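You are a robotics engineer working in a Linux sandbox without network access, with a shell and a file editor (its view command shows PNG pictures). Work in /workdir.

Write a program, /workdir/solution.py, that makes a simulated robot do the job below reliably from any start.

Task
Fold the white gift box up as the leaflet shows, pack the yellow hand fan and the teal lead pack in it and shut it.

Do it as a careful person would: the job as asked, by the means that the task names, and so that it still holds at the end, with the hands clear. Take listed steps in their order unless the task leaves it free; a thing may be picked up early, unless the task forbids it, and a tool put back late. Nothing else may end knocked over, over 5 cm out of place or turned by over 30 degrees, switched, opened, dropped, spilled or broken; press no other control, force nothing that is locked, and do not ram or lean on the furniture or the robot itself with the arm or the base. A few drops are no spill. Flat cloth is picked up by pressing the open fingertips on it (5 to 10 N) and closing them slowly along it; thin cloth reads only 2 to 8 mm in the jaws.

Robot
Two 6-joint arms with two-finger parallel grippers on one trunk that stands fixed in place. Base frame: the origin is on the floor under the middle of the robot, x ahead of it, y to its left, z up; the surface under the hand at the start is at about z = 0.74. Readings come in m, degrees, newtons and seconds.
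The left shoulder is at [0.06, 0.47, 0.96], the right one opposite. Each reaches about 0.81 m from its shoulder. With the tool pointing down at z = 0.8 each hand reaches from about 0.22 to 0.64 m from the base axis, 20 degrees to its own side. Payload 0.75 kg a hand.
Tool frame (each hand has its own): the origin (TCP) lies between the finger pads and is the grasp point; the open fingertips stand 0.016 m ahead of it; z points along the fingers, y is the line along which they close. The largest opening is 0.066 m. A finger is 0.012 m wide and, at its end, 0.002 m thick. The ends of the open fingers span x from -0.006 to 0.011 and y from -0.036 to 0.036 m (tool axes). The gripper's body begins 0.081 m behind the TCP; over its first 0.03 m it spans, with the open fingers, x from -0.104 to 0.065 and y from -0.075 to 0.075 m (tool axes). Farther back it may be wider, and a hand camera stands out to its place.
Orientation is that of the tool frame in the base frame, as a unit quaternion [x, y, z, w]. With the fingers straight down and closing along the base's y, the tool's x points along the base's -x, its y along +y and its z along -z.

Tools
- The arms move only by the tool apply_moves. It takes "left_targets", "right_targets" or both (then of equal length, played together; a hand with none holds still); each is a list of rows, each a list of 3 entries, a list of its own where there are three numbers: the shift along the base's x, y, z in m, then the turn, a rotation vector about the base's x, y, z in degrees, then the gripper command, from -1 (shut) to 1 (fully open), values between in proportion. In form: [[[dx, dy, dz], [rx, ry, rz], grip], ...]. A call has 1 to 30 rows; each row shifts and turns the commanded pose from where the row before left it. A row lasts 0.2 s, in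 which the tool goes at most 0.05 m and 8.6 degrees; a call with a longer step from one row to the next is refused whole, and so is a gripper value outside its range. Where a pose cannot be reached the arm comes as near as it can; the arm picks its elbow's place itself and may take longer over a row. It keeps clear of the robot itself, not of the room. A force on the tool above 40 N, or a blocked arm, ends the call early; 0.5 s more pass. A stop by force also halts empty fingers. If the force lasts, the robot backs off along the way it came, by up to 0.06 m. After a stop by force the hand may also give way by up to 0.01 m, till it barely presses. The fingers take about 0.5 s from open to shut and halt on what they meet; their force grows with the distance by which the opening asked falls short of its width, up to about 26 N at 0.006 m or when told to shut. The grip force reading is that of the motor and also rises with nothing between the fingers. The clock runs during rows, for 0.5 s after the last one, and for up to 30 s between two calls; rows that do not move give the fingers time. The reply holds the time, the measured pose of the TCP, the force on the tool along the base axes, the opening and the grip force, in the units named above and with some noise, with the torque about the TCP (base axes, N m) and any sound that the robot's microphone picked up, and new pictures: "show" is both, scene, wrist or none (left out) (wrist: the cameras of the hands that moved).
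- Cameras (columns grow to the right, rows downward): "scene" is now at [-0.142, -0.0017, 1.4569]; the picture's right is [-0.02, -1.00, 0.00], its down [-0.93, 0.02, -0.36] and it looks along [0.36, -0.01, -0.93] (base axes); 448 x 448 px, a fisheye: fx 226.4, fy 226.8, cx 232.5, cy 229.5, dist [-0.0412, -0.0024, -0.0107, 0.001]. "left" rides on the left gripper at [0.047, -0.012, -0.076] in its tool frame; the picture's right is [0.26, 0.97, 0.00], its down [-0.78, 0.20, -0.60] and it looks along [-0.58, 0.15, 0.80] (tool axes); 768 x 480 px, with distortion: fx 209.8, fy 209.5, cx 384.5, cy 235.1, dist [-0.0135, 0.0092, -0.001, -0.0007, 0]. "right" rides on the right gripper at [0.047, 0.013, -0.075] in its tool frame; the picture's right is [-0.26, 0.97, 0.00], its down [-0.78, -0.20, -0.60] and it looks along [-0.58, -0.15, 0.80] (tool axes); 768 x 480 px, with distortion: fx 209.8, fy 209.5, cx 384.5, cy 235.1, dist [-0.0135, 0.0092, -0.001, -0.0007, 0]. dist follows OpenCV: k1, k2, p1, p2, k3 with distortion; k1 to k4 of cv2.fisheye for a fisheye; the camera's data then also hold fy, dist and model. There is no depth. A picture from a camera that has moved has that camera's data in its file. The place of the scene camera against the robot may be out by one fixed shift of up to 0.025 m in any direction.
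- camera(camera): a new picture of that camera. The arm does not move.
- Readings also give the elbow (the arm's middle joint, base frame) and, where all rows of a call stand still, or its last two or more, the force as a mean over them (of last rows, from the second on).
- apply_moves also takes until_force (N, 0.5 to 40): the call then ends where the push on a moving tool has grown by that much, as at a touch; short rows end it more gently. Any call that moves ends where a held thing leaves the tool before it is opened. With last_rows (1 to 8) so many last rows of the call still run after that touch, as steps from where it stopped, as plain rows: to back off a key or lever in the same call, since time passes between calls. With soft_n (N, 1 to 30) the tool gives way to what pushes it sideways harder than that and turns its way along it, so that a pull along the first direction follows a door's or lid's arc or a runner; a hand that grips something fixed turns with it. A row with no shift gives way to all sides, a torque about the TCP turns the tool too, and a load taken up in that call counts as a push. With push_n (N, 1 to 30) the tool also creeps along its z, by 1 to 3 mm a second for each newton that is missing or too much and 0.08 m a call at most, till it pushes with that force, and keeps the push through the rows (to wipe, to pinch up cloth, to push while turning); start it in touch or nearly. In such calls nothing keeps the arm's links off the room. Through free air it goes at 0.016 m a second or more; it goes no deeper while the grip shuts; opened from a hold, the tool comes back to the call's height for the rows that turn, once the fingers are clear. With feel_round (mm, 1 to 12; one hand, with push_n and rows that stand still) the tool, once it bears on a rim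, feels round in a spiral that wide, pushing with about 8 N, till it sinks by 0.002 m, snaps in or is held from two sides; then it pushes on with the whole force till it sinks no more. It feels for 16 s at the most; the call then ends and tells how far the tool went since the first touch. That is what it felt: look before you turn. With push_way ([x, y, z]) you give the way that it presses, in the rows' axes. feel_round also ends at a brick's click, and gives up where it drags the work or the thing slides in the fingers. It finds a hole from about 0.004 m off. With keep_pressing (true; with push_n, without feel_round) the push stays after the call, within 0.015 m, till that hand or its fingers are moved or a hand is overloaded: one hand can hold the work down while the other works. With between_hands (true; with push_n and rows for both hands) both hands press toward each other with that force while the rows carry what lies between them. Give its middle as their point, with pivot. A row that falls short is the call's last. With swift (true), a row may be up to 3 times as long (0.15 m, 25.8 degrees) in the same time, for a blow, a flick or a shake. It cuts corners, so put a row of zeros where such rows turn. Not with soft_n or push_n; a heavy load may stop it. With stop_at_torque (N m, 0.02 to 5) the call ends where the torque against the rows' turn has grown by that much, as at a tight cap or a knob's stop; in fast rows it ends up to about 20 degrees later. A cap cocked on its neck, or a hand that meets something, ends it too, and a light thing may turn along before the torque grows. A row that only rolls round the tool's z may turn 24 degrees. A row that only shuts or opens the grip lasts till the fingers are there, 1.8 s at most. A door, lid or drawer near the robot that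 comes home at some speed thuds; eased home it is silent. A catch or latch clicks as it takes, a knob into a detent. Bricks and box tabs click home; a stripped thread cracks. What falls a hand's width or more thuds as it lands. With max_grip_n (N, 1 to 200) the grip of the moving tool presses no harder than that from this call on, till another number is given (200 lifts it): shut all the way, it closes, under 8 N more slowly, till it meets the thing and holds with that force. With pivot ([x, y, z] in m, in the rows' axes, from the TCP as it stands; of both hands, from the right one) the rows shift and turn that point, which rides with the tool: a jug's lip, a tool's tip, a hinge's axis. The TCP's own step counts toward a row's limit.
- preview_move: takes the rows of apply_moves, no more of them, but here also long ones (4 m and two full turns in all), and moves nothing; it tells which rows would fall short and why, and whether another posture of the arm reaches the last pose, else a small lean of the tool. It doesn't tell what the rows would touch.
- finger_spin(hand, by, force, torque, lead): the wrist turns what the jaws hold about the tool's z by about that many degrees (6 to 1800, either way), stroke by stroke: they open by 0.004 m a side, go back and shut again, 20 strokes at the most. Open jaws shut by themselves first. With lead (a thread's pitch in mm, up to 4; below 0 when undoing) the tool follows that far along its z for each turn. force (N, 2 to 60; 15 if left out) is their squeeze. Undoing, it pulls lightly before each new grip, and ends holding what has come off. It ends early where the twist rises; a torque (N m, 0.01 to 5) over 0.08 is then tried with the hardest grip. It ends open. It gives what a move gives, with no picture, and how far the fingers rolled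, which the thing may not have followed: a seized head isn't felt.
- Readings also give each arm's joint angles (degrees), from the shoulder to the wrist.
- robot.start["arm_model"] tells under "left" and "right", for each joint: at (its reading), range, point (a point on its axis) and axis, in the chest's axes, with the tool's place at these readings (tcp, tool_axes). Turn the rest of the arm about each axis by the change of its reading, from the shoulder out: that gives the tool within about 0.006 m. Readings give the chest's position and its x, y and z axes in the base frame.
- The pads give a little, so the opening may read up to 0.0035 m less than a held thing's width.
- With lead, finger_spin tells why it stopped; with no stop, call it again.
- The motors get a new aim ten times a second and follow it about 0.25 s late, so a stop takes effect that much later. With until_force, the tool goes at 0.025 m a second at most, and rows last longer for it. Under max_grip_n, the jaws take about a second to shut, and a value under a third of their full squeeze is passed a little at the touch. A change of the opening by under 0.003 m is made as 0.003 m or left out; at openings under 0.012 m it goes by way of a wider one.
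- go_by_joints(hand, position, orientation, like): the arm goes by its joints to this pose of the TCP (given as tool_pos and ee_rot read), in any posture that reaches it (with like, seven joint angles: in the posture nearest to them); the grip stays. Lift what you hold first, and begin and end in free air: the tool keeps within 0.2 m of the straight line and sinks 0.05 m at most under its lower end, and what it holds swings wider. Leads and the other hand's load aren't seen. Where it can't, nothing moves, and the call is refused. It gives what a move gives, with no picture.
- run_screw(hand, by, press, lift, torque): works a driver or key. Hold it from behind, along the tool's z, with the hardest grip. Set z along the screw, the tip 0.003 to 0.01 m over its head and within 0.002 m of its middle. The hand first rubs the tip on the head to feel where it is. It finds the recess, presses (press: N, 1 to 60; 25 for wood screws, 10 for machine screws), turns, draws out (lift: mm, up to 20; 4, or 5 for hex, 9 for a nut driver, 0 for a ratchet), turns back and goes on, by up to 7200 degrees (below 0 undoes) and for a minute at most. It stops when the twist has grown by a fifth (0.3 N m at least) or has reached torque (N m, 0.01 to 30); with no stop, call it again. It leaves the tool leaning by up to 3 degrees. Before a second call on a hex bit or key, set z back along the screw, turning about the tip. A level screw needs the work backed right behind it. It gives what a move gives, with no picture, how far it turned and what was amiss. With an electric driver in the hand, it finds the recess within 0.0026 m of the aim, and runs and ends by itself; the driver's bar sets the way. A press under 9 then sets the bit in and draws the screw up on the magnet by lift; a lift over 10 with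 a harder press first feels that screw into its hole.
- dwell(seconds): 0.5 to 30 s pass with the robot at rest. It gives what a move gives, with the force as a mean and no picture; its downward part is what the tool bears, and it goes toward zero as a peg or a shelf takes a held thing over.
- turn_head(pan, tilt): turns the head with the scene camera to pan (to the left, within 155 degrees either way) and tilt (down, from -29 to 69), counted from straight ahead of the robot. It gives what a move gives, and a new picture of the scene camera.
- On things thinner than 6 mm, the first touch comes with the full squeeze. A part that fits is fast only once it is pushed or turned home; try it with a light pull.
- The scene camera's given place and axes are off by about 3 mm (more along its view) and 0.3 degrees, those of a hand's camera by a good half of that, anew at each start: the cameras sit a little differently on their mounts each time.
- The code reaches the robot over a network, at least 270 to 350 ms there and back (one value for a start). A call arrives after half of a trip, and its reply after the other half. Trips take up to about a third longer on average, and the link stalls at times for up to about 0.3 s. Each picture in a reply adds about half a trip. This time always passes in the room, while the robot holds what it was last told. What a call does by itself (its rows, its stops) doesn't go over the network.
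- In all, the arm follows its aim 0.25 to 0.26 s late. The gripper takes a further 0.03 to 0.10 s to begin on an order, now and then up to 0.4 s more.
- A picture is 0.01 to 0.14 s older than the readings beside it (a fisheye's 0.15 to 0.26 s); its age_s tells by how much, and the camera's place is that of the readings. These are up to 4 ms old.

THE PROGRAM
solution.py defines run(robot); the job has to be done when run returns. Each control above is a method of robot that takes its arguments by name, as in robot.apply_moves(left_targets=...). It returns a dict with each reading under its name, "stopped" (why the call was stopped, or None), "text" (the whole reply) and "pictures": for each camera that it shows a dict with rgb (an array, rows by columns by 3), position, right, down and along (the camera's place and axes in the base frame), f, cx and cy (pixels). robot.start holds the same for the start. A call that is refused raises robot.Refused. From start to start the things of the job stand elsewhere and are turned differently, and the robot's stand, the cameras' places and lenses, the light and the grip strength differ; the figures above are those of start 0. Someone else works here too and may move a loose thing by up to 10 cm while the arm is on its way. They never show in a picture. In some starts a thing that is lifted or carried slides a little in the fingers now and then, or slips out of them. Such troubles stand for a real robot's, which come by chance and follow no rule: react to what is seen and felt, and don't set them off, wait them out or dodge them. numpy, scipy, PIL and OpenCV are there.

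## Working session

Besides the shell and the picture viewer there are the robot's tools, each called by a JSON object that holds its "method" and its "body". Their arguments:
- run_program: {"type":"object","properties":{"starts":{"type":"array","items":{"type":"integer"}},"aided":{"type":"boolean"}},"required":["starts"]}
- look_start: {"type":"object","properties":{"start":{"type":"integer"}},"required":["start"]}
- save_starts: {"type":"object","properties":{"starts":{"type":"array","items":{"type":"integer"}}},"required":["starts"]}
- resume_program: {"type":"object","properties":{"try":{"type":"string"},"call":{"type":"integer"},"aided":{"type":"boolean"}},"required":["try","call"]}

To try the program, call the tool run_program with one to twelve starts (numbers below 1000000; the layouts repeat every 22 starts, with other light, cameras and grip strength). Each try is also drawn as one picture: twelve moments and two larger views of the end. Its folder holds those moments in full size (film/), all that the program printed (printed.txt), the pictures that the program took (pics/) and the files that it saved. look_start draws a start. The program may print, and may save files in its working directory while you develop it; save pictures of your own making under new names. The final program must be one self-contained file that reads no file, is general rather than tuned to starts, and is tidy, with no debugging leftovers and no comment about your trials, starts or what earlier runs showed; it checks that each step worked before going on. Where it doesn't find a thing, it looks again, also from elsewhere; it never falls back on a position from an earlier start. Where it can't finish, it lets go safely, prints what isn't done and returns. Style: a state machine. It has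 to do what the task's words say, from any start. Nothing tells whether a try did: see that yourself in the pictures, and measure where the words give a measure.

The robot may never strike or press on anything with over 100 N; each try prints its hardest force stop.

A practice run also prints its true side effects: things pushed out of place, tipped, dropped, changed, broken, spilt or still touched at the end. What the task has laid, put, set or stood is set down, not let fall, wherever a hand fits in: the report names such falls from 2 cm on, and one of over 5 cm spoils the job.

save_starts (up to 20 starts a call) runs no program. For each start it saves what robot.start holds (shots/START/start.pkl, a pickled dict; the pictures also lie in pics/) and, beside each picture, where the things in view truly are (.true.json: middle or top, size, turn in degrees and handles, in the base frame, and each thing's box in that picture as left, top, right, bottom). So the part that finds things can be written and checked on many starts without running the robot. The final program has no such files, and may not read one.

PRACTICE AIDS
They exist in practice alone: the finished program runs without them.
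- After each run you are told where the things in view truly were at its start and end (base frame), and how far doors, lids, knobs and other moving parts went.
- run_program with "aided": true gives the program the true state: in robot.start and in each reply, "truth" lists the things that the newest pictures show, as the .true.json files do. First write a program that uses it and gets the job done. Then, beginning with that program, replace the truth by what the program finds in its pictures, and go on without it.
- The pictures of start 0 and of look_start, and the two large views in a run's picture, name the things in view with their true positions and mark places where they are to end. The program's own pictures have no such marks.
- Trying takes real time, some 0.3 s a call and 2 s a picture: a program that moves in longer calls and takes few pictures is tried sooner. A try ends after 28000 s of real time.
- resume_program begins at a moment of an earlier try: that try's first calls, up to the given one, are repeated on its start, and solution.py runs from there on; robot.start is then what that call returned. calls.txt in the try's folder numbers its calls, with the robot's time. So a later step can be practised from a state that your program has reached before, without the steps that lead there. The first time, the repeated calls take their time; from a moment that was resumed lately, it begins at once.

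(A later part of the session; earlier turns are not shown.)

```bash
cd /workdir; ls; ls dev; cat dev/p8_lid.py; cat dev/p9_run.py
```

```text
__pycache__
all_left.png
all_scene.png
dev
dev_bak_065
dev_bak_072
dev_bak_075
dev_bak_079
dev_bak_080
dev_bak_084
geo.py
mk
mr
pics
runs
shots
sol_082.py
solution.py
start0
tab.py
v.png
aim.py
an1.py
an10.py
an11.py
an12.py
an2.py
an3.py
an4.py
an5.py
an6.py
an7.py
an8.py
an9.py
b1.py
b2.py
b3.py
b4.py
b5.py
b6.py
b7.py
b8.py
beds.py
dall
dbg.py
drift.py
dry.py
e1.py
e2.py
e3.py
e4.py
e5.py
e6.py
ft.py
inj.py
kin.py
lg.py
mot0.py
mot1.py
ov.py
p1_arm.py
p2_box.py
p3_see.py
p3t_things.py
p4_move.py
p5_hands.py
p6_job.py
p7_pack.py
p8_lid.py
p9_run.py
q1.py
q2.py
q3.py
q4.py
q5.py
q6.py
roof.py
scoops.py
sec
sheet.py
slide.py
st.py
state.py
summ.py
t1.py
t10.py
t11.py
t12.py
t13.py
t14.py
t15.py
t16.py
t17.py
t18.py
t19.py
t2.py
t20.py
t3.py
t4.py
t5.py
t6.py
t7.py
t8.py
t9.py
tr.py
viewer.py
vis.py
x0.py
x1.py
x2.py
x3.py
x4.py
x5.py

# ---------------------------------------------------------------- shutting
# The left hand works the lid while the right one holds the box. Lid angles here are counted from the table behind
# the box: 90 is upright and 180 shut. The lid has no catch: the spring of the flap against the front wall holds it.

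LID_HINGE, LID = np.array([HALF_W, 0, HEIGHT + CARD / 2]), 104.5
STAND = np.array([374.0, 0, 0])


class Shutting(Packing):

    def lid_frames(self, lid, flap=0, box=None):
        return (box or self.box).but({'lid': lid - 90, 'flap': flap}).frames()

    def wing_jaws(self, hand, lid, y, gap, under=0, box=None):
        """The jaws astride the lid and a wing from the side, with one finger that far under the lid."""
        return self.at(hand, [188, y, -CARD / 2 - under], -Y, UP, gap, -1, frame=self.lid_frames(lid, box=box)['lid'])

    def flap_grip(self, lid, flap, gap=0, out=0):
        return self.at('left', [271, 95 + out, 0], -Y, UP, gap, frame=self.lid_frames(lid, flap)['flap'])

    def astride(self, point, tool, finger, force):
        """Open jaws over the edge between lid and flap, with the front (1) or the rear (-1) fingertip at the point."""
        along = arc(0, X, tool, 1) * cos(27) - Y * sin(27)
        return self.at('left', point - 22 * Y + 2.8 * UP, along, arc(0, X, tool - 90, 1), OPEN, finger, force)

    def on_flap(self, lid, flap, reach, push=0):
        inward = arc(0, X, lid + flap + 90, 1)
        point = arc(arc(LID_HINGE, X, lid, LID), X, lid + flap, reach) - inward * CARD / 2
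        return self.astride(point, 270, 1, inward * push)

    def on_lid(self, lid, tool, reach, push=0):
        inward = arc(0, X, lid + 90, 1)
        return self.astride(arc(LID_HINGE, X, lid, reach) - inward * CARD / 2, tool, -1, inward * push)

    def roof_angles(self):
        """The lid's angle and the flap's fold, from the two fingertips that squeeze them."""
        def touching(hinge, tip):
            x, _, z = tip - hinge
            return atan2(z, x) % 360 + atan2(2.7, np.hypot(x, z))

        pose = self.pose('left')
        tips = [self.box.local(pose.tip + s * pose.axes[:, 1] * pose.gap / 2) for s in (1, -1)]
        front, rear = sorted(tips, key=lambda tip: tip[0])
        lid = touching(LID_HINGE, rear)
        return lid, touching(arc(LID_HINGE, X, lid, LID), front) - lid

    def fold_wings(self):
        """Squeezes both wings onto the lid, sets the box square by them, and raises the lid."""
        def clamp(hand, lid, box=None):
            return self.wing_jaws(hand, lid, 84, 10, box=box)

        self.confirm()
        lid = self.box.folds['lid'] + 90
        self.plan = self.box.but({'lid': -36}, STAND)
        self.travel({hand: self.wing_jaws(hand, lid, 160, 58, 14) for hand in HANDS})
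        self.move({hand: [self.wing_jaws(hand, lid, 104, 58, 14), self.wing_jaws(hand, lid + 10, 84, 44),
                          clamp(hand, max(lid, 22))] for hand in HANDS}, step=10, rest=3)
        stages = self.box.on_the_way(STAND, 4)
        self.move({hand: [clamp(hand, 22, box) for box in stages] for hand in HANDS}, step=6, turn=2, rest=1)
        self.move({hand: [clamp(hand, angle, self.plan) for angle in (33, 44, 55)] for hand in HANDS}, step=8, rest=1)
        self.box = self.plan
        self.unclamp_wing('left')
        self.box.folds.update({'left wing': 90, 'right wing': 160})
        self.look(['scene', 'left'], place_doubt=(6, 6, 3), folds={'lid': 5})
        self.box.folds['right wing'] = 90
        if abs(self.box.folds['lid'] + 36) > 15:
            raise Trouble('the lid has not come up')

    def unclamp_wing(self, hand):
        leaving = [self.wing_jaws(hand, 55, *at) for at in ((84, 44, 3), (112, 50, 6), (160, 50, 6))]
        self.move({hand: leaving}, step=8, sliding=True)

    def hold_rim(self):
        """Presses the right side wall down by its front end, out of the wing's way."""
        rim = self.at('right', [-45, 108, HEIGHT + 7.5], lean(67), -X)
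        above = self.at('right', [-30, 140, 170], lean(30), -X)
        self.move({'right': [above, rim.but(self.mirror('right') @ [0, 15, 25]), rim.but(10 * UP)]}, rest=1)
        self.settle('right')
        self.move({'right': [rim, rim.but(force=-11 * UP)]}, step=4, rest=1)

    def swing_lid(self):
        """Takes the lid over by the flap, and swings it over the box while creasing the flap."""
        grip = partial(self.flap_grip, 55, self.box.folds['flap'])
        self.move({'left': grip(60, 60)}, rest=1)
        self.settle('left')
        self.move({'left': [grip(60), grip()]}, step=12, rest=3)
        self.check_pinch('left', 'flap')
        self.plan = self.box.but({'lid': 10, 'flap': 47})
        self.unclamp_wing('right')
        self.hold_rim()
        for angles in ((75, 20), (95, 50), (108, 75), (116, 98), (108, 75), (102, 58)):
            self.move({'left': self.flap_grip(*angles)}, step=10, rest=1)
            self.check_pinch('left', 'flap')
        self.move({'left': [self.flap_grip(100, 54, 50, out) for out in (0, 45)]}, step=15, rest=1)
        self.box = self.plan

    def tuck_flap(self):
        """Squeezes flap and lid together till the flap clears the front wall, and lowers the flap into the box."""
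        self.look(CAMERAS, place_doubt=(5, 5, 2), folds={'lid': 5, 'flap': 5})
        rest = np.array([self.box.folds['lid'] + 90, self.box.folds['flap']])
        self.plan = self.box.but({'lid': 90, 'flap': 90})
        first = self.on_flap(*rest, 48)
        self.move({'left': [self.goal['left'].but(60 * UP), first.but(32 * UP), first.but(18 * UP)]}, rest=1)
        self.settle('left')
        self.move({'left': first}, step=6)
        for *angles, reach, push in ((101, 50, 49, 0.3), (110, 58, 50, 0.6), (117, 70, 52, 1.1),
                                     (119, 85, 53, 1.7), (120, 100, 54, 2.1)):
            self.move({'left': self.on_flap(*np.maximum(angles, rest), reach, push)}, step=6, rest=1, sliding=True)
        self.move({'left': self.goal['left'].but(gap=42)}, rest=6, sliding=True, max_grip_n=6)
        lid, flap = self.roof_angles()
        if flap < 105:
            raise Trouble('the flap is not folded far enough to clear the front wall')
        roof = self.pose('left').but(gap=42, force=self.box.axes @ [0.3, 0, -1.2])
        rim = self.goal['right'].but(force=(0, 0, 0))
        self.move({'right': [rim, rim.but(self.mirror('right') @ [0, 40, 30])]}, step=15)
        for angle in np.linspace(lid, 147, 4)[1:]:
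            lowered = roof.turned(self.box.point(*LID_HINGE), self.box.axes @ Y * (lid - angle))
            self.move({'left': lowered}, step=6, rest=1, sliding=True)
        if self.roof_angles()[0] < 132:
            raise Trouble('the lid is stuck')
        pushing = [self.on_lid(153, 288, 62, 1.5), self.on_lid(158, 280, 75, 1.5)]
        self.move({'left': pushing}, step=6, rest=1, sliding=True, max_grip_n=200)

    def press_lid(self):
        """Presses the lid shut, and sees that it stays so."""
        self.plan = self.box.but({'lid': 90, 'flap': 90})
        for stage in ((165, 275, 80, 1.5), (175, 272, 80, 2), (180, 270, 80, 4), (180, 270, 80, 10)):
            self.move({'left': self.on_lid(*stage)}, step=6, rest=1, sliding=True)
            if self.pose('left').tip[2] - self.goal['left'].tip[2] > 15:
                raise Trouble('the lid does not go down')
        self.call('dwell', seconds=3)
        self.move({'left': self.goal['left'].but(60 * UP, force=(0, 0, 0))}, step=10, rest=2)
        self.go_aside(*HANDS)
        self.inspect(HANDS, ['lid'])
        if self.box.folds['lid'] < 55 or not self.lid_lies_flat():
            raise Trouble('the lid has sprung open')

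    def lid_lies_flat(self):
        """Looks from behind the box whether the mat shows where a lid that is 4 degrees ajar would hide it."""
        x, y, _ = self.box.place
        self.travel({'left': within_reach('left', lookout('left', x + 60, y + 75, 130, 150))})
        view = self.view('left')
        self.go_aside('left')
        R, t = self.lid_frames(176)['lid']
        edge = np.linspace([233, -80, 0], [233, 40, 0], 30) @ R.T + t
        return is_mat(view.colours(view.pixels(edge)[None])).mean() > 0.5

    def return_to_lid(self):
        """Picks the state to go on from by how the lid stands, and puts the hands where that state needs them."""
        if self.box.folds['lid'] > 55:
            self.travel({'left': self.on_lid(145, 275, 80)})
            return 'press the lid shut'
        if self.box.folds['lid'] > -5 and self.box.folds['flap'] > 30:
            self.hold_rim()
            return 'tuck the flap in'
        return 'fold the wings in'


# ---------------------------------------------------------------- the state machine

class Job(Shutting):

    def back_off(self):
        """Puts back what is carried, lets go of the box, and draws both hands back along their fingers."""
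        self.recover(HANDS)
        grip, self.load = self.load, None
        if grip and self.holds(grip):
            self.travel({grip.hand: grip.pose(grip.place, 0, LOW)})
            self.put_down(grip, grip.place)
        paths = {}
        for hand in HANDS:
            pose = self.pose(hand).but(gap=min(self.gap(hand) + 16, OPEN))
            paths[hand] = [pose, within_reach(hand, pose.but(-60 * pose.axes[:, 2] * (pose.tip[2] < TABLE + 250)))]
        self.move({hand: path[0] for hand, path in paths.items()}, rest=2, sliding=True, max_grip_n=200)
        self.move(paths, step=15, sliding=True)
        if self.box:
            self.go_aside(*HANDS)

    def take_stock(self):
        """Backs off, and finds out how the box stands now."""
        self.back_off()
        if self.box:
            changing = [name for name in FOLDS if abs(self.plan.folds[name] - self.box.folds[name]) > 15]
            self.inspect(CAMERAS, changing, trust=0)

    def has_strayed(self):
        return (np.abs(self.box.place - WORK) > ([50, 65, 15] if self.latched else [30, 35, 10])).any()

    def regroup(self):
        """After trouble: takes stock, and tries once to fetch the box back if it has strayed while its lid is open."""
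        self.take_stock()
        if 'back' in self.creased and self.box.folds['lid'] < -60 and self.has_strayed():
            hand = min(HANDS, key=self.way_to_wing)
            try:
                self.take_wing(hand)
                self.carry(hand, WORK)
                self.confirm()
            except Trouble:
                self.take_stock()


def step(action, *arguments):
    return lambda job: action(job, *arguments)


# state: (action, next state, state after trouble if not the same).
# An action raises Trouble where a check fails, and may name the next state itself.
STATES = {
    'find the box': (Job.survey, 'clear the table', None),
    'clear the table': (Job.clear_table, 'centre the flat box', None),
    'centre the flat box': (Job.centre_blank, 'fold the back wall', None),
    'fold the back wall': (Job.fold_back_wall, 'fold the front wall', None),
    'fold the front wall': (Job.fold_front_wall, 'turn in the back ears', None),
    'turn in the back ears': (step(Job.turn_in_ears, 'back'), 'turn in the front ears', None),
    'turn in the front ears': (step(Job.turn_in_ears, 'front'), 'squeeze the front ears', None),
    'squeeze the front ears': (Job.squeeze_front_ears, 'fold the left side', None),
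    'fold the left side': (step(Job.fold_side, 'left'), 'fold the right side', None),
    'fold the right side': (step(Job.fold_side, 'right'), 'pack the lead pack', None),
    'pack the lead pack': (step(Job.pack, LEAD_PACK), 'pack the hand fan', None),
    'pack the hand fan': (step(Job.pack, HAND_FAN), 'fold the wings in', None),
    'fold the wings in': (Job.fold_wings, 'swing the lid over', 'return to the lid'),
    'swing the lid over': (Job.swing_lid, 'tuck the flap in', 'return to the lid'),
    'tuck the flap in': (Job.tuck_flap, 'press the lid shut', 'return to the lid'),
    'press the lid shut': (Job.press_lid, None, 'return to the lid'),
    'return to the lid': (Job.return_to_lid, 'fold the wings in', None),
}
TRIES = 4


def still_to_do(state):
    return [state] + still_to_do(STATES[state][1]) if state else []


def run(robot):
    job, state, troubles, upset = Job(robot), 'find the box', Counter(), False
    while state and troubles[state] < TRIES:
        action, following, fallback = STATES[state]
        try:
            if upset:
                job.regroup()
            upset = False
            state = action(job) or following
        except Trouble as trouble:
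            print(f'Trouble in "{state}": {trouble}.')
            troubles[state] += 1
            upset = True
            if troubles[state] < TRIES:
                state = fallback or state
    if state is None:
        print('Done: the box is folded, packed and shut.')
        return
    try:
        job.back_off()
    except Trouble as trouble:
        print(f'The hands could not be taken clear: {trouble}.')
    print('Not done: ' + ', '.join(still_to_do(state)) + '.')
```

```bash
cd /workdir; cat dev/lg.py; cat dev/dbg.py; cat mr mk; grep -n "^==\|^!!\|sprung" runs/085_start100/dbg.txt | head -60
```

```text
"""lg.py RUN a b [names] : per-call forces, tips and true folds"""
import sys,glob
exec(open('/workdir/dev/viewer.py').read().split("if __name__")[0])
np.set_printoptions(precision=1,suppress=True,linewidth=200)
L=pickle.load(open(sorted(glob.glob(f'/workdir/runs/{sys.argv[1]}*'))[-1]+'/log.pkl','rb'))
sh=lambda n: n if ' ' not in n else ''.join(w[0] for w in n.split())
for l in L:
    if int(sys.argv[2])<=l['n']<=int(sys.argv[3]):
        r=l['r']; st=pickle.loads(l['state']); b=Box(**st['box']); _,P=logged(l) if l['tb'] else (0,{})
        print(l['n'],l['tag'][:14].ljust(14),'t%.0f'%r['time_s'],*['%s %s g%.1f F%s'%(h[0],b.local(P[h].tip),P[h].gap,np.round(r[h+'_ft_force']).astype(int)) for h in HANDS],l['tb'],*['%s=%.0f'%(sh(k),v) for k,v in l['tf'].items() if sh(k) in sys.argv[4:]])

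import pickle,time,traceback,sys,base64
np.set_printoptions(precision=1,suppress=True,linewidth=200)
def short(n): return n if ' ' not in n else ''.join(w[0] for w in n.split())
TN={'back wall':'back','front wall':'front','lid':'lid','tuck flap':'flap'}
for _h in HANDS:
    for a,b in(('front ear','front ear'),('back ear','back ear'),('lid wing','wing'),('outer wall','outer'),('wall top','top'),('inner wall','inner')): TN[_h+' '+a]=_h+' '+b
def caller():
    f=sys._getframe(2); n=[]
    while f and len(n)<2:
        if f.f_code.co_name[0]not in'_<' and f.f_code.co_name not in('move','call','view','body','run','run_path','act','go_aside','inspect','roof_angles','lies_still','pinches'): n.append(f.f_code.co_name[:10])
        f=f.f_back
    return '<'.join(n)
OUT=[]; M=[]
def log(*a): OUT.append(' '.join(map(str,a)))
Plain=Job; _ft=find_thing; _print=print
def find_thing(t,v,*a,**k):
    q,p=_ft(t,v,*a,**k); m=M[0]; tr=[x for k,x in m.tt.items() if t.name.split()[-1] in k]
    log('  . seen',t.name,v.name,'%.2f'%q,p,'err %s'%(p[:2]-m.gauge[:2]-np.array(tr[0]['centre'][:2])*1000) if tr and p is not None else ''); return q,p
def print(*a): log('>>',*a); _print(*a)
class Job(Plain):
    KEEP=('aim','lean','trim','clicks','latched','near','far','creased','tf','tb','tt','gauge')
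    def __init__(s,robot):
        s.n0=0; s.log=[]; s.tag=''; s.tf={}; s.tb=None; s.last={}; s.tt={}; s.gauge=np.zeros(3); M[:]=[s]; s.hook=None
        Plain.__init__(s,robot); s.t0=time.time(); s.truth(robot.start)
        if 'STATE' in globals(): s.restore(*STATE)
        body(s)
    @property
    def n(s): return s.n0+len(s.log)
    def truth(s,r):
        for t in r.get('truth') or []:
            n=t['name'].replace('white gift box','').strip(); s.tt[n]=t
            if 'now' in t: s.tf[TN.get(n,n)]=t['now']
            if n=='': s.tb=(round(t['centre'][0]*1000),round(t['centre'][1]*1000),t['yaw']+90,t.get('tilt'))
    def changes(s):
        now={short(k):round(v) for k,v in s.tf.items()}; now['box']=s.tb
        for n,t in s.tt.items():
            if 'fan' in n or 'pack' in n: now[n.split()[-1]]=tuple(round(c*1000) for c in t['centre'])+(round(t['yaw']),round(t.get('tilt') or 0))
        d={k:v for k,v in now.items() if (s.last.get(k) is None or np.abs(np.array(v[:5],float)-s.last[k]).max()>1.5 if k in('box','fan','pack') else abs(v-s.last.get(k,0))>1)}; s.last.update(d)
        return ' '.join('%s=%s'%kv for kv in sorted(d.items())).replace(', ',',')
    def call(s,control,**a):
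        s.tag=caller()
        if s.hook: s.hook(s,control,a)
        r=Plain.call(s,control,**a); s.truth(r)
        s.log.append(dict(tag=s.tag,control=control,r=r,goal={h:vars(g) for h,g in s.goal.items()},error=dict(s.sight.error),tf=dict(s.tf),tb=s.tb,tt=dict(s.tt),n=s.n+1,gauge=s.gauge,state=pickle.dumps(s.state())))
        snd=[l for l in r['text'].split('\n') if 'sound' in l or 'click' in l or 'hear' in l or 'reach' in l]
        if snd or r['stopped']: log('  !!',s.n,r['stopped'],snd)
        return r
    def move(s,paths,**k):
        Plain.move(s,paths,**k); c=s.changes() if s.tb else ''; t=''
        for h in paths:
            if s.box is None: break
            p=s.pose(h); e=(p.tip-s.goal[h].tip)@s.mirror(h)
            if 'travel' not in s.tag or np.abs(e).max()>6: t+=' %s e%s'%(h[0],e.round().astype(int))+(' w%.1f'%p.gap if s.goal[h].gap<10 and p.gap>.3 else '')
        if t or c: log('#%d'%s.n,s.tag+t,'|',c)
    def pinches(s,h):
        ok=Plain.pinches(s,h)
        if not ok: log('  . MISSED',caller())
        return ok
    def roof_angles(s):
        r=Plain.roof_angles(s); log('  . roof %.0f %.0f'%r); return r
    def tell(s,what):
        b=s.box
        if s.log: s.log[-1]['state']=pickle.dumps(s.state())
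        log('  '+what,s.n,'t%.0f'%s.reply['time_s'],b.place.round(),'err %s'%(b.place-s.gauge-s.tb[:3]) if s.tb else '',' '.join('%s=%.0f'%(short(f),a)+('/%.0f'%s.tf[f] if f in s.tf else '') for f,a in b.folds.items() if abs(a)>5 and f not in s.latched))
    def fit(s,views,box,*a,**k):
        n=Plain.fit(s,views,box,*a,**k); s.fits=getattr(s,'fits',[])[-2:]+[(n,box,views)]; return n
    def look(s,*a,**k): Plain.look(s,*a,**k); s.tell('look(%d)'%s.fits[-1][0])
    def inspect(s,cameras,*a,**k):
        s.fits=[]; Plain.inspect(s,cameras,*a,**k); O=Outlines(s.fits[0][2])
        s.tell('insp(%s)'%' '.join('%d+%d%s'%(n,O.score(b),'*'*(b is s.box)) for n,b,_ in s.fits))
    def state(s):
        d={k:getattr(s,k) for k in s.KEEP}
        d.update(goal={h:vars(g) for h,g in s.goal.items()},error=s.sight.error,box=s.box and vars(s.box),plan=s.plan and vars(s.plan),same=s.box is s.plan,places={t.name:p for t,p in s.places.items()}); return d
    def restore(s,blob,n):
        d=pickle.loads(base64.b64decode(blob)); s.n0=n
        s.goal={h:Pose(**g) for h,g in d['goal'].items()}; s.sight.error=d['error']; s.box=Box(**d['box']); s.plan=s.box if d.get('same',1) else Box(**d['plan'])
        vars(s).update({k:d[k] for k in s.KEEP if k in d}); s.places={t:d['places'][t.name] for t in THINGS if d['places'].get(t.name) is not None}; s.changes()
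        if 'latched' not in d: s.latched={f for f,a in s.box.folds.items() if a==90 and f not in('lid','flap') and 'wing' not in f}
    def done(s):
        if s.log: s.log[-1]['state']=pickle.dumps(s.state())
        pickle.dump(s.log,open('log.pkl','wb')); open('dbg.txt','w').write('\n'.join(OUT)+'\n'); _print('n%d'%s.n,'real %.0f'%(time.time()-s.t0),s.tb,'lid=%.0f'%s.tf.get('lid',0))
_fit=Sight.fit
def fit_logged(s,*a,**k):
    n=_fit(s,*a,**k)
    if k.get('learn'):
        m=M[0]; m.gauge=a[1].place-m.tb[:3] if m.tb else m.gauge; log('  survey',n,a[1].place,'gauge',m.gauge)
    return n
Sight.fit=fit_logged
def wrap_state(name,action):
    def act(job):
        job.now=name; log('==',name,job.n,'t%.0f'%job.reply['time_s'])
        if job.log: job.log[-1]['state']=pickle.dumps(job.state())
        return action(job)
    return act
for _k,(_a,*_r) in list(STATES.items()): STATES[_k]=(wrap_state(_k,_a),*_r)
def begin(state,until=None):
    STATES['find the box']=(lambda job:state,None,None)
    if until: STATES[until]=(STATES[until][0],None,STATES[until][2])
_run=run
def run(robot):
    try: _run(robot)
    except Exception: print(traceback.format_exc().strip().split('\n')[-1][:200],[f.name+':%d'%f.lineno for f in traceback.extract_tb(sys.exc_info()[2])][1:])
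    finally: M[0].done()
#!/bin/bash
# mr BODY [RUN CALL] : build with the debug harness, optionally from a saved moment
cd /workdir/dev; ST=""
if [ -n "$2" ]; then python3 state.py $2 $3; ST=st.py; fi
../mk p[1-9]*_*.py $ST dbg.py $1.py
#!/bin/bash
cd /workdir/dev; cat "$@" > ../solution.py; python3 -m py_compile ../solution.py
1:== find the box 0 t0
4:== clear the table 7 t18
34:== centre the flat box 42 t79
49:== fold the back wall 61 t124
88:== fold the front wall 108 t227
102:== turn in the back ears 127 t275
113:== turn in the front ears 140 t312
122:== squeeze the front ears 152 t348
126:== fold the left side 160 t370
172:== fold the right side 213 t481
208:== pack the lead pack 250 t571
228:== pack the hand fan 274 t620
247:== fold the wings in 299 t672
254:== swing the lid over 309 t694
268:== tuck the flap in 322 t727
287:== press the lid shut 342 t762
295:>> Trouble in "press the lid shut": the lid has sprung open.
299:== return to the lid 363 t802
301:== press the lid shut 364 t808
309:>> Trouble in "press the lid shut": the lid has sprung open.
313:== return to the lid 384 t846
315:== press the lid shut 385 t853
323:>> Trouble in "press the lid shut": the lid has sprung open.
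327:== return to the lid 406 t892
329:== press the lid shut 407 t898
337:>> Trouble in "press the lid shut": the lid has sprung open.
```

```bash
cd /workdir; sed -n '208,345p' runs/085_start100/dbg.txt | cut -c1-210
```

```text
== pack the lead pack 250 t571
  . seen lead pack right 0.78 [ 414.7 -377.8  179.9] err [6.6 0.9]
#253 take<lay r e[1 1 0] | 
  . seen lead pack right 0.80 [ 414.8 -377.9  179.9] err [6.7 0.8]
#255 take<lay r e[-1  1 -1] w22.4 | pack=(400,-387,751,-1,0)
  insp(102+7520* 102+7520) 256 t582 [392. -12.  -3.] err [0.1 1.1 0.3] lid=-84/-83 lw=97/89 rw=87/80
#257 bear<fetch r e[-1  1  0] w22.4 | pack=(400,-387,770,-1,0)
#258 bear<fetch r e[-3  2 -2] w22.4 | pack=(365,-281,768,-3,1)
#259 bear<lay r e[ 1  1 -3] w22.4 | pack=(369,-282,856,-3,14)
#260 bear<lay r e[-2  3 -3] w22.4 | pack=(387,31,856,-3,14)
#261 settle<lay r e[-2  2 -2] w22.4 | 
#262 bear<lay r e[-2  1 -5] w22.4 | pack=(387,34,770,-4,14)
#263 bear<lower r e[-3  1 -6] w22.4 | pack=(386,33,762,-3,14)
#264 bear<lower r e[-3  2 -5] w22.4 | pack=(386,33,757,-3,14)
#265 bear<lower r e[-2  1 -1] w22.4 | pack=(387,33,755,-3,14)
#266 bear<lay r e[-3 -1 -2] w22.4 | pack=(396,35,755,-3,14)
#267 release<lay r e[-1 -1 -2] | pack=(396,37,753,-3,0)
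#268 release<lay r e[-1 -1  1] | pack=(396,33,753,-3,0)
  insp(204+14086* 204+14086) 271 t608 [394. -12.  -3.] err [ 0.5  0.2 -0.3] lid=-84/-83 lw=97/89 rw=90/80
  . seen lead pack left 0.72 [404.   38.4  -2.8] err [-0.1 -0.9]
== pack the hand fan 274 t620
  . seen hand fan left 0.89 [419.5 455.7   0.6] err [-8.6  1.3]
#278 take<lay l e[1 0 1] | 
  . seen hand fan left 0.83 [419.4 455.3   0.2] err [-8.7  0.9]
#280 take<lay l e[-2  1 -2] w33.5 | 
  insp(101+7119* 101+7120) 281 t631 [395. -13.  -4.] err [ 1.4 -0.3 -0.6] lid=-84/-83 lw=93/89 rw=90/80
#282 bear<fetch l e[-2  0 -3] w33.2 | fan=(420,448,791,0,1)
#283 bear<fetch l e[ 0  3 -4] w33.2 | fan=(406,248,788,87,1)
#284 bear<lay l e[ 0  0 -6] w33.2 | fan=(405,241,880,87,11)
#285 bear<lay l e[ 0  2 -6] w33.2 | fan=(392,-16,881,86,12)
#286 settle<lay l e[ 1  1 -6] w33.2 | fan=(392,-18,881,86,12)
#287 bear<lay l e[-1  0  0] w33.2 | fan=(391,-18,803,87,11)
#288 bear<lower l e[-1  0 -1] w33.2 | fan=(391,-18,795,86,12)
#289 bear<lower l e[-1  0 -1] w33.2 | fan=(391,-18,790,86,11)
#290 bear<lower l e[-1  0  0] w33.2 | fan=(391,-18,786,86,11) pack=(396,33,753,-3,2)
#291 release<lay l e[-2  0 -2] | 
#292 release<lay l e[1 1 2] | 
  insp(202+12357* 202+12357) 296 t660 [393. -12.  -3.] err [ 0.3  0.3 -0.3] lid=-84/-83 lw=96/89 rw=91/80
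  . seen hand fan left 0.81 [400.3  -6.6  86.2] err [2.2 5.1]
== fold the wings in 299 t672
  insp(202+12372* 202+12370) 302 t674 [394. -12.  -3.] err [ 0.5  0.1 -0.3] lid=-84/-83 lw=97/89 rw=91/80
#304 fold_wings l e[ 1  2 -1] r e[ 2  1 -1] | box=(388,-19,-4.0,0) lid=-70 lw=162 pack=(397,34,754,-3,0) rw=160
#305 fold_wings l e[ 1  0 -2] r e[ 2  1 -1] | back=91 box=(372,-10,0.0,0) fan=(376,-8,786,90,11) lid=-68 pack=(378,43,753,1,0) rw=162
#306 fold_wings l e[ 2 -1 -1] r e[ 1  0 -1] | box=(370,-11,-1.0,1) fan=(373,-9,789,90,11) lid=-39 pack=(377,42,755,0,1)
#307 unclamp_wi<fold_wings l e[ 0 -1 -1] | box=(372,-10,0.0,3) lw=93 pack=(377,43,756,1,3) rw=164
  look(326) 309 t694 [377.  -3.   1.] err [-3.5  1.   0.2] lid=-34/-40 lw=90/93 rw=160/164
== swing the lid over 309 t694
#310 swing_lid l e[1 0 1] | 
#311 swing_lid l e[ 0  0 -1] w0.8 | lid=-42
#312 unclamp_wi<swing_lid r e[ 0 -3  1] | lid=-39 rw=95
#313 hold_rim<swing_lid r e[ 0  2 -3] | box=(372,-10,1.0,1) front=90 pack=(377,43,755,2,1)
#314 settle<hold_rim r e[1 0 0] | fan=(374,-9,787,90,12)
#315 hold_rim<swing_lid r e[-4  1 -2] | fan=(372,-9,789,90,12) flap=3 lid=-42 pack=(375,43,756,2,2) ri=85 rt=95
#316 swing_lid l e[ 0 -1 -1] w0.8 | flap=18 lid=-18
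#317 swing_lid l e[-3 -1 -1] w0.8 | fan=(374,-9,787,90,11) flap=44 lid=7 pack=(377,42,754,1,1)
#318 swing_lid l e[-3 -1 -1] w0.8 | flap=70 lid=20
#319 swing_lid l e[-4 -1 -1] w0.8 | flap=93 lid=29
#320 swing_lid l e[-4 -1 -2] w0.8 | flap=70 lid=21
#321 swing_lid l e[-2 -1 -2] w0.8 | box=(370,-10,1.0,0) flap=55 lid=14
#322 swing_lid l e[ 0  1 -2] | flap=48 lid=6 pack=(375,43,753,2,0)
== tuck the flap in 322 t727
  look(393) 325 t727 [377.  -5.   1.] err [-0.9 -0.4 -0.5] lid=8/6 flap=48/48 lw=90/93 rw=90/95
#326 tuck_flap l e[-2 -2  2] | 
#327 settle<tuck_flap l e[-2 -1 -1] | 
#328 tuck_flap l e[0 0 0] | flap=50
#329 tuck_flap l e[-1 -2  0] | lid=10
#330 tuck_flap l e[-2  1  0] | lid=22
#331 tuck_flap l e[0 1 0] | flap=61 lid=30
#332 tuck_flap l e[ 0  2 -3] | flap=80 lid=34
#333 tuck_flap l e[ 6  5 -3] | back=89 flap=101 lid=37
#334 tuck_flap l e[ 6  5 -5] | flap=113 lid=35
  . roof 122 118
#335 tuck_flap r e[-1  0 -2] | 
  !! 336 stopped in row 4 (left hand): the held thing left the tool; the commanded pose is now the measured one []
#339 tuck_flap l e[-2 -1 -2] | box=(372,-11,1.0,2) fan=(377,-10,788,89,12) flap=106 lid=55 pack=(378,42,755,2,2)
#340 tuck_flap l e[ 2  2 -2] | box=(386,-9,-1.0,0) fan=(387,-9,786,87,11) flap=96 lid=60 pack=(392,44,753,0,0)
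#341 tuck_flap l e[ 2  2 -2] | flap=94 lid=68
  . roof 149 124
#342 tuck_flap l e[-3  1 -3] | back=91 flap=65 lid=73
== press the lid shut 342 t762
#343 press_lid l e[-2  0 -4] | lid=78
#344 press_lid l e[-2  2 -4] | flap=63 lid=86
#345 press_lid l e[-2  2  1] | flap=55 lid=88
#346 press_lid l e[-1  3  0] | flap=50
#348 press_lid l e[ 0  0 -2] | flap=54 lid=54
#349 travel<press_lid | lid=38
  insp(297+6737* 296+6719 293+6938) 352 t780 [394.  -2.   0.] err [0.2 0.8 0.1] lid=100/38 flap=90/54 lw=90/93 rw=90/95
>> Trouble in "press the lid shut": the lid has sprung open.
#358 back_off<take_stock l e[0 0 0] r e[1 0 1] | 
#359 back_off<take_stock l e[ 0  0 -1] r e[-1 -1 -1] | 
  insp(580+9656 589+9666*) 363 t802 [395.  -2.  -0.] err [0.9 1.1 0. ] lid=123/38 flap=90/54 lw=87/93 rw=88/95
== return to the lid 363 t802
#364 travel<return_to_ | flap=62 lid=52
== press the lid shut 364 t808
#365 press_lid l e[-2  0 -5] | lid=77
#366 press_lid l e[-2  1 -4] | lid=86
#367 press_lid l e[-1  2  0] | flap=57 lid=88
#368 press_lid l e[-1  2 -1] | flap=53
#370 press_lid l e[3 0 0] | lid=51
#371 travel<press_lid | lid=39
  insp(277+5014* 274+5097 273+5119) 373 t824 [395.  -1.  -0.] err [0.7 0.3 0. ] lid=115/39 flap=90/54 lw=87/92 rw=87/95
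>> Trouble in "press the lid shut": the lid has sprung open.
#379 back_off<take_stock l e[0 1 0] r e[0 0 0] | 
#380 back_off<take_stock l e[ 0  2 -1] r e[-1  2  2] | 
  insp(585+9511 591+9508*) 384 t846 [395.  -1.  -0.] err [ 0.7  0.4 -0. ] lid=124/39 flap=90/54 lw=88/92 rw=88/95
== return to the lid 384 t846
#385 travel<return_to_ | flap=62 lid=52
== press the lid shut 385 t853
#386 press_lid l e[-2  1 -2] | lid=75
#387 press_lid l e[-3  2 -4] | lid=86
#388 press_lid l e[-2  2  0] | flap=58 lid=88
#389 press_lid l e[-2  3 -1] | flap=53
#391 press_lid l e[ 1  1 -1] | lid=52
#392 travel<press_lid | lid=39
  insp(281+5155* 275+5373 276+5303) 395 t870 [395.  -1.  -0.] err [ 0.6  0.7 -0. ] lid=115/39 flap=90/54 lw=87/92 rw=87/95
>> Trouble in "press the lid shut": the lid has sprung open.
#401 back_off<take_stock l e[0 0 0] r e[0 0 3] | 
#402 back_off<take_stock l e[ 1 -1 -2] r e[-2  2  1] | 
  insp(594+9397* 593+9395) 406 t892 [395.  -1.  -0.] err [ 0.6  0.6 -0.1] lid=124/39 flap=90/54 lw=88/92 rw=88/95
== return to the lid 406 t892
#407 travel<return_to_ | flap=61 lid=52
== press the lid shut 407 t898
#408 press_lid l e[-2  1 -4] | lid=76
#409 press_lid l e[-2  1 -5] | lid=87
#410 press_lid l e[-1  1  0] | flap=55
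#411 press_lid l e[-1  2 -1] | flap=51
#413 press_lid l e[ 2  0 -2] | flap=54 lid=52
#414 travel<press_lid | lid=39
  insp(276+5002* 275+5018 277+4979) 417 t916 [395.  -1.  -0.] err [-0.2  0.7 -0. ] lid=116/39 flap=90/54 lw=88/92 rw=88/95
>> Trouble in "press the lid shut": the lid has sprung open.
#424 back_off l e[-1  0  1] r e[0 0 2] | 
#425 back_off l e[-1  1 -1] r e[-2 -1 -1] | 
>> Not done: press the lid shut.
```

```bash
cd /workdir; for s in 99 102; do echo "##### $s"; sed -n '/== tuck the flap in/,$p' runs/085_start$s/dbg.txt | cut -c1-190; done
```

```text
##### 99
== tuck the flap in 328 t758
  look(431) 331 t758 [381.  -5.  -2.] err [-0.8 -0.  -0.3] lid=12/11 flap=44/46 lw=90/92 rw=90/95
#332 tuck_flap l e[-4  0  6] | 
#333 settle<tuck_flap l e[-3 -1 -3] | 
#334 tuck_flap l e[ 0 -1  2] | 
#335 tuck_flap l e[-1  0  4] | 
#336 tuck_flap l e[-1  0  4] | flap=48 lid=23
#337 tuck_flap l e[1 0 3] | flap=52 lid=34
#338 tuck_flap l e[1 1 0] | flap=71 lid=40
#339 tuck_flap l e[ 2  2 -1] | back=87 flap=91 lid=46
#340 tuck_flap l e[ 7  2 -1] | back=85 flap=111 lid=43 pack=(389,54,753,-1,0)
  . roof 122 119
#341 tuck_flap r e[-1 -1 -2] | back=88 box=(393,-4,-3.0,0) fan=(397,-2,786,86,11) flap=99 pack=(400,53,753,-2,0)
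#342 tuck_flap l e[2 1 5] | flap=96 lid=47
#343 tuck_flap l e[2 0 4] | lid=55
#344 tuck_flap l e[ 3 -1  4] | flap=98 lid=62
  . roof 143 121
#345 tuck_flap l e[-4  0  0] | back=91 flap=61 lid=70
== press the lid shut 345 t789
#346 press_lid l e[-3 -1 -2] | lid=77
#347 press_lid l e[-3  0 -2] | lid=86
#348 press_lid l e[-2  0  2] | flap=53 lid=88
#349 press_lid l e[-3  1  1] | flap=48
#351 press_lid l e[-2  0  4] | lid=50
#352 travel<press_lid | lid=38
  insp(270+6551* 309+6078 302+6608) 355 t806 [394.  -5.  -3.] err [-0.9  0.3 -0. ] lid=47/38 flap=90/49 lw=90/92 rw=90/95
>> Trouble in "press the lid shut": the lid has sprung open.
#358 back_off<take_stock l e[ 0 -1  1] r e[0 0 0] | 
#359 back_off<take_stock l e[ 0 -2  0] r e[ 0  2 -2] | 
  insp(439+10063 441+10066*) 364 t819 [394.  -5.  -3.] err [-0.6  0.6 -0.1] lid=39/38 flap=89/49 lw=82/92 rw=90/95
== return to the lid 364 t819
#365 hold_rim<return_to_ r e[-1  4 -3] | 
#366 settle<hold_rim r e[-1  2 -2] | 
#367 hold_rim<return_to_ r e[-4  1 -3] | 
== tuck the flap in 367 t831
  look(360) 370 t831 [393.  -7.  -3.] err [-0.2 -1.2  0.3] lid=40/38 flap=88/49 lw=82/92 rw=90/95
#371 tuck_flap l e[ 0 -2  3] | flap=62 lid=40
#372 settle<tuck_flap l e[-1 -2  0] | 
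#373 tuck_flap l e[ 0 -2  2] | flap=78 lid=46
#374 tuck_flap l e[-1 -1 -1] | lid=48
#375 tuck_flap l e[ 0 -1  4] | flap=75
#376 tuck_flap l e[2 0 5] | 
#377 tuck_flap l e[4 1 4] | flap=77
#378 tuck_flap l e[ 5  5 -3] | back=88 flap=97 lid=56
#379 tuck_flap l e[ 8  4 -3] | back=85 flap=113
  . roof 137 125
#380 tuck_flap r e[-1 -1 -1] | back=87 box=(393,-4,-3.0,3) fan=(399,-3,788,86,12) pack=(401,53,755,-1,3)
  !! 381 stopped in row 3 (left hand): the held thing left the tool; the commanded pose is now the measured one []
#384 tuck_flap l e[-1 -1 -2] | box=(394,-5,-3.0,5) fan=(402,-3,790,85,12) flap=109 lid=66 pack=(402,53,757,-1,5)
#385 tuck_flap l e[ 2  2 -1] | box=(405,-4,-3.0,0) fan=(408,-2,786,86,11) flap=105 pack=(411,53,753,-1,0)
#386 tuck_flap l e[3 2 1] | 
  . roof 144 130
#387 tuck_flap l e[-4 -1  0] | back=91 lid=71
== press the lid shut 387 t864
#388 press_lid l e[-4  1 -3] | flap=99 lid=79
#389 press_lid l e[-3  2 -4] | flap=92 lid=88
#390 press_lid l e[-3  3 -4] | flap=88 lid=92
#391 press_lid l e[-3  4 -5] | 
#393 press_lid l e[0 0 2] | 
  insp(335+6186* 333+6186 332+6149) 396 t880 [406.  -5.  -3.] err [-1.4  0.6  0.2] lid=77/92 flap=90/88 lw=76/92 rw=90/95
>> Done: the box is folded, packed and shut.
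##### 102
== tuck the flap in 305 t690
  look(349) 308 t690 [377.  -7.   1.] err [-2.4 -2.7 -0.6] flap=47/48 lw=90/92 rw=90/96
#309 tuck_flap l e[-3  0 20] | 
#310 settle<tuck_flap l e[-2 -1  2] | 
#311 tuck_flap l e[1 1 2] | 
#312 tuck_flap l e[0 0 5] | lid=9
#313 tuck_flap l e[1 0 5] | flap=53 lid=19
#314 tuck_flap l e[0 0 4] | flap=63 lid=28
#315 tuck_flap l e[2 1 1] | flap=83 lid=30
#316 tuck_flap l e[ 5  7 -3] | flap=105 lid=35
#317 tuck_flap l e[ 9  7 -4] | back=87 flap=113
  . roof 119 119
#318 tuck_flap r e[ 1 -2 -2] | 
  !! 319 stopped in row 4 (left hand): the held thing left the tool; the commanded pose is now the measured one []
  !! 322 stopped in row 1 (left hand): the held thing left the tool; the commanded pose is now the measured one []
#325 tuck_flap l e[0 2 3] | back=89 box=(390,-5,-1.0,0) fan=(392,-11,786,90,11) flap=101 lid=48 pack=(392,46,753,3,0)
#326 tuck_flap l e[3 1 5] | flap=103 lid=56
#327 tuck_flap l e[4 2 1] | box=(400,-4,-2.0,0) fan=(404,-10,786,88,11) flap=94 front=91 lid=66 pack=(403,47,753,2,0)
  . roof 146 129
#328 tuck_flap l e[-3  1  3] | back=91 flap=66 lid=71
== press the lid shut 328 t727
#329 press_lid l e[-3  1  1] | lid=77
#330 press_lid l e[-2  2  0] | lid=85
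#331 press_lid l e[-1  3  2] | flap=57 lid=88
#332 press_lid l e[-1  3  1] | flap=52
#334 press_lid l e[2 1 4] | flap=55 lid=48
#335 travel<press_lid | lid=38
  insp(329+7484 329+7847 336+7887*) 338 t745 [400.  -4.  -1.] err [-2.  -0.4  0.5] lid=39/38 flap=47/55 lw=92/92 rw=89/95
>> Trouble in "press the lid shut": the lid has sprung open.
#341 back_off<take_stock l e[-1  1  1] r e[0 0 0] | 
#342 back_off<take_stock l e[ 0 -1  1] r e[-1 -1 -1] | 
  insp(475+10577* 471+10581) 346 t755 [401.  -4.  -1.] err [-1.3 -0.3  0.5] lid=40/38 flap=53/55 lw=91/92 rw=90/95
== return to the lid 346 t755
#347 hold_rim<return_to_ r e[ 1  4 -3] | 
#348 settle<hold_rim r e[ 2  2 -2] | 
#349 hold_rim<return_to_ r e[-5  1 -4] | fan=(402,-10,787,89,11) pack=(401,47,754,3,1)
== tuck the flap in 349 t767
  look(389) 352 t767 [399.  -5.  -1.] err [-1.8 -1.3 -0. ] lid=41/38 flap=54/55 lw=91/92 rw=90/95
#353 tuck_flap l e[ 0  0 -1] | 
#354 tuck_flap l e[0 0 2] | flap=57
#355 tuck_flap l e[-1  1  1] | 
#356 tuck_flap l e[0 1 2] | flap=60
#357 tuck_flap l e[1 3 0] | flap=71 lid=40
#358 tuck_flap l e[ 5  6 -1] | flap=87 lid=43 ri=84
#359 tuck_flap l e[9 6 0] | back=89 flap=106 rt=96
#360 tuck_flap l e[13  6  1] | back=87 flap=113
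  . roof 129 119
#361 tuck_flap r e[-1  0  0] | lid=45
  !! 362 stopped in row 3 (left hand): the held thing left the tool; the commanded pose is now the measured one []
#365 tuck_flap l e[ 0 -1  3] | box=(400,-5,-1.0,2) fan=(405,-12,787,89,11) lid=54 pack=(403,46,755,3,2)
#366 tuck_flap l e[2 1 5] | box=(407,-4,-2.0,0) fan=(409,-11,786,88,11) lid=59 pack=(409,46,753,2,0)
  !! 367 stopped in row 1 (left hand): the held thing left the tool; the commanded pose is now the measured one []
#370 tuck_flap l e[ 2 -1  6] | back=89 box=(413,-4,-2.0,0) fan=(414,-12,786,89,11) flap=105 lid=66 pack=(413,46,753,3,0)
  . roof 145 130
#371 tuck_flap l e[-5  1  1] | back=91 front=89 lid=71
== press the lid shut 371 t802
#372 press_lid l e[-4  0  0] | flap=100 lid=77
#373 press_lid l e[-3  0 -2] | flap=93 lid=86
#374 press_lid l e[-2  3 -4] | flap=88 lid=92
#375 press_lid l e[-2  4 -5] | 
#377 press_lid l e[-1  0  2] | 
  insp(340+6453* 339+6451 336+6422) 381 t819 [413.  -4.  -2.] err [-2.  -0.4  0.4] lid=78/92 flap=90/88 lw=92/92 rw=90/95
>> Done: the box is folded, packed and shut.
```

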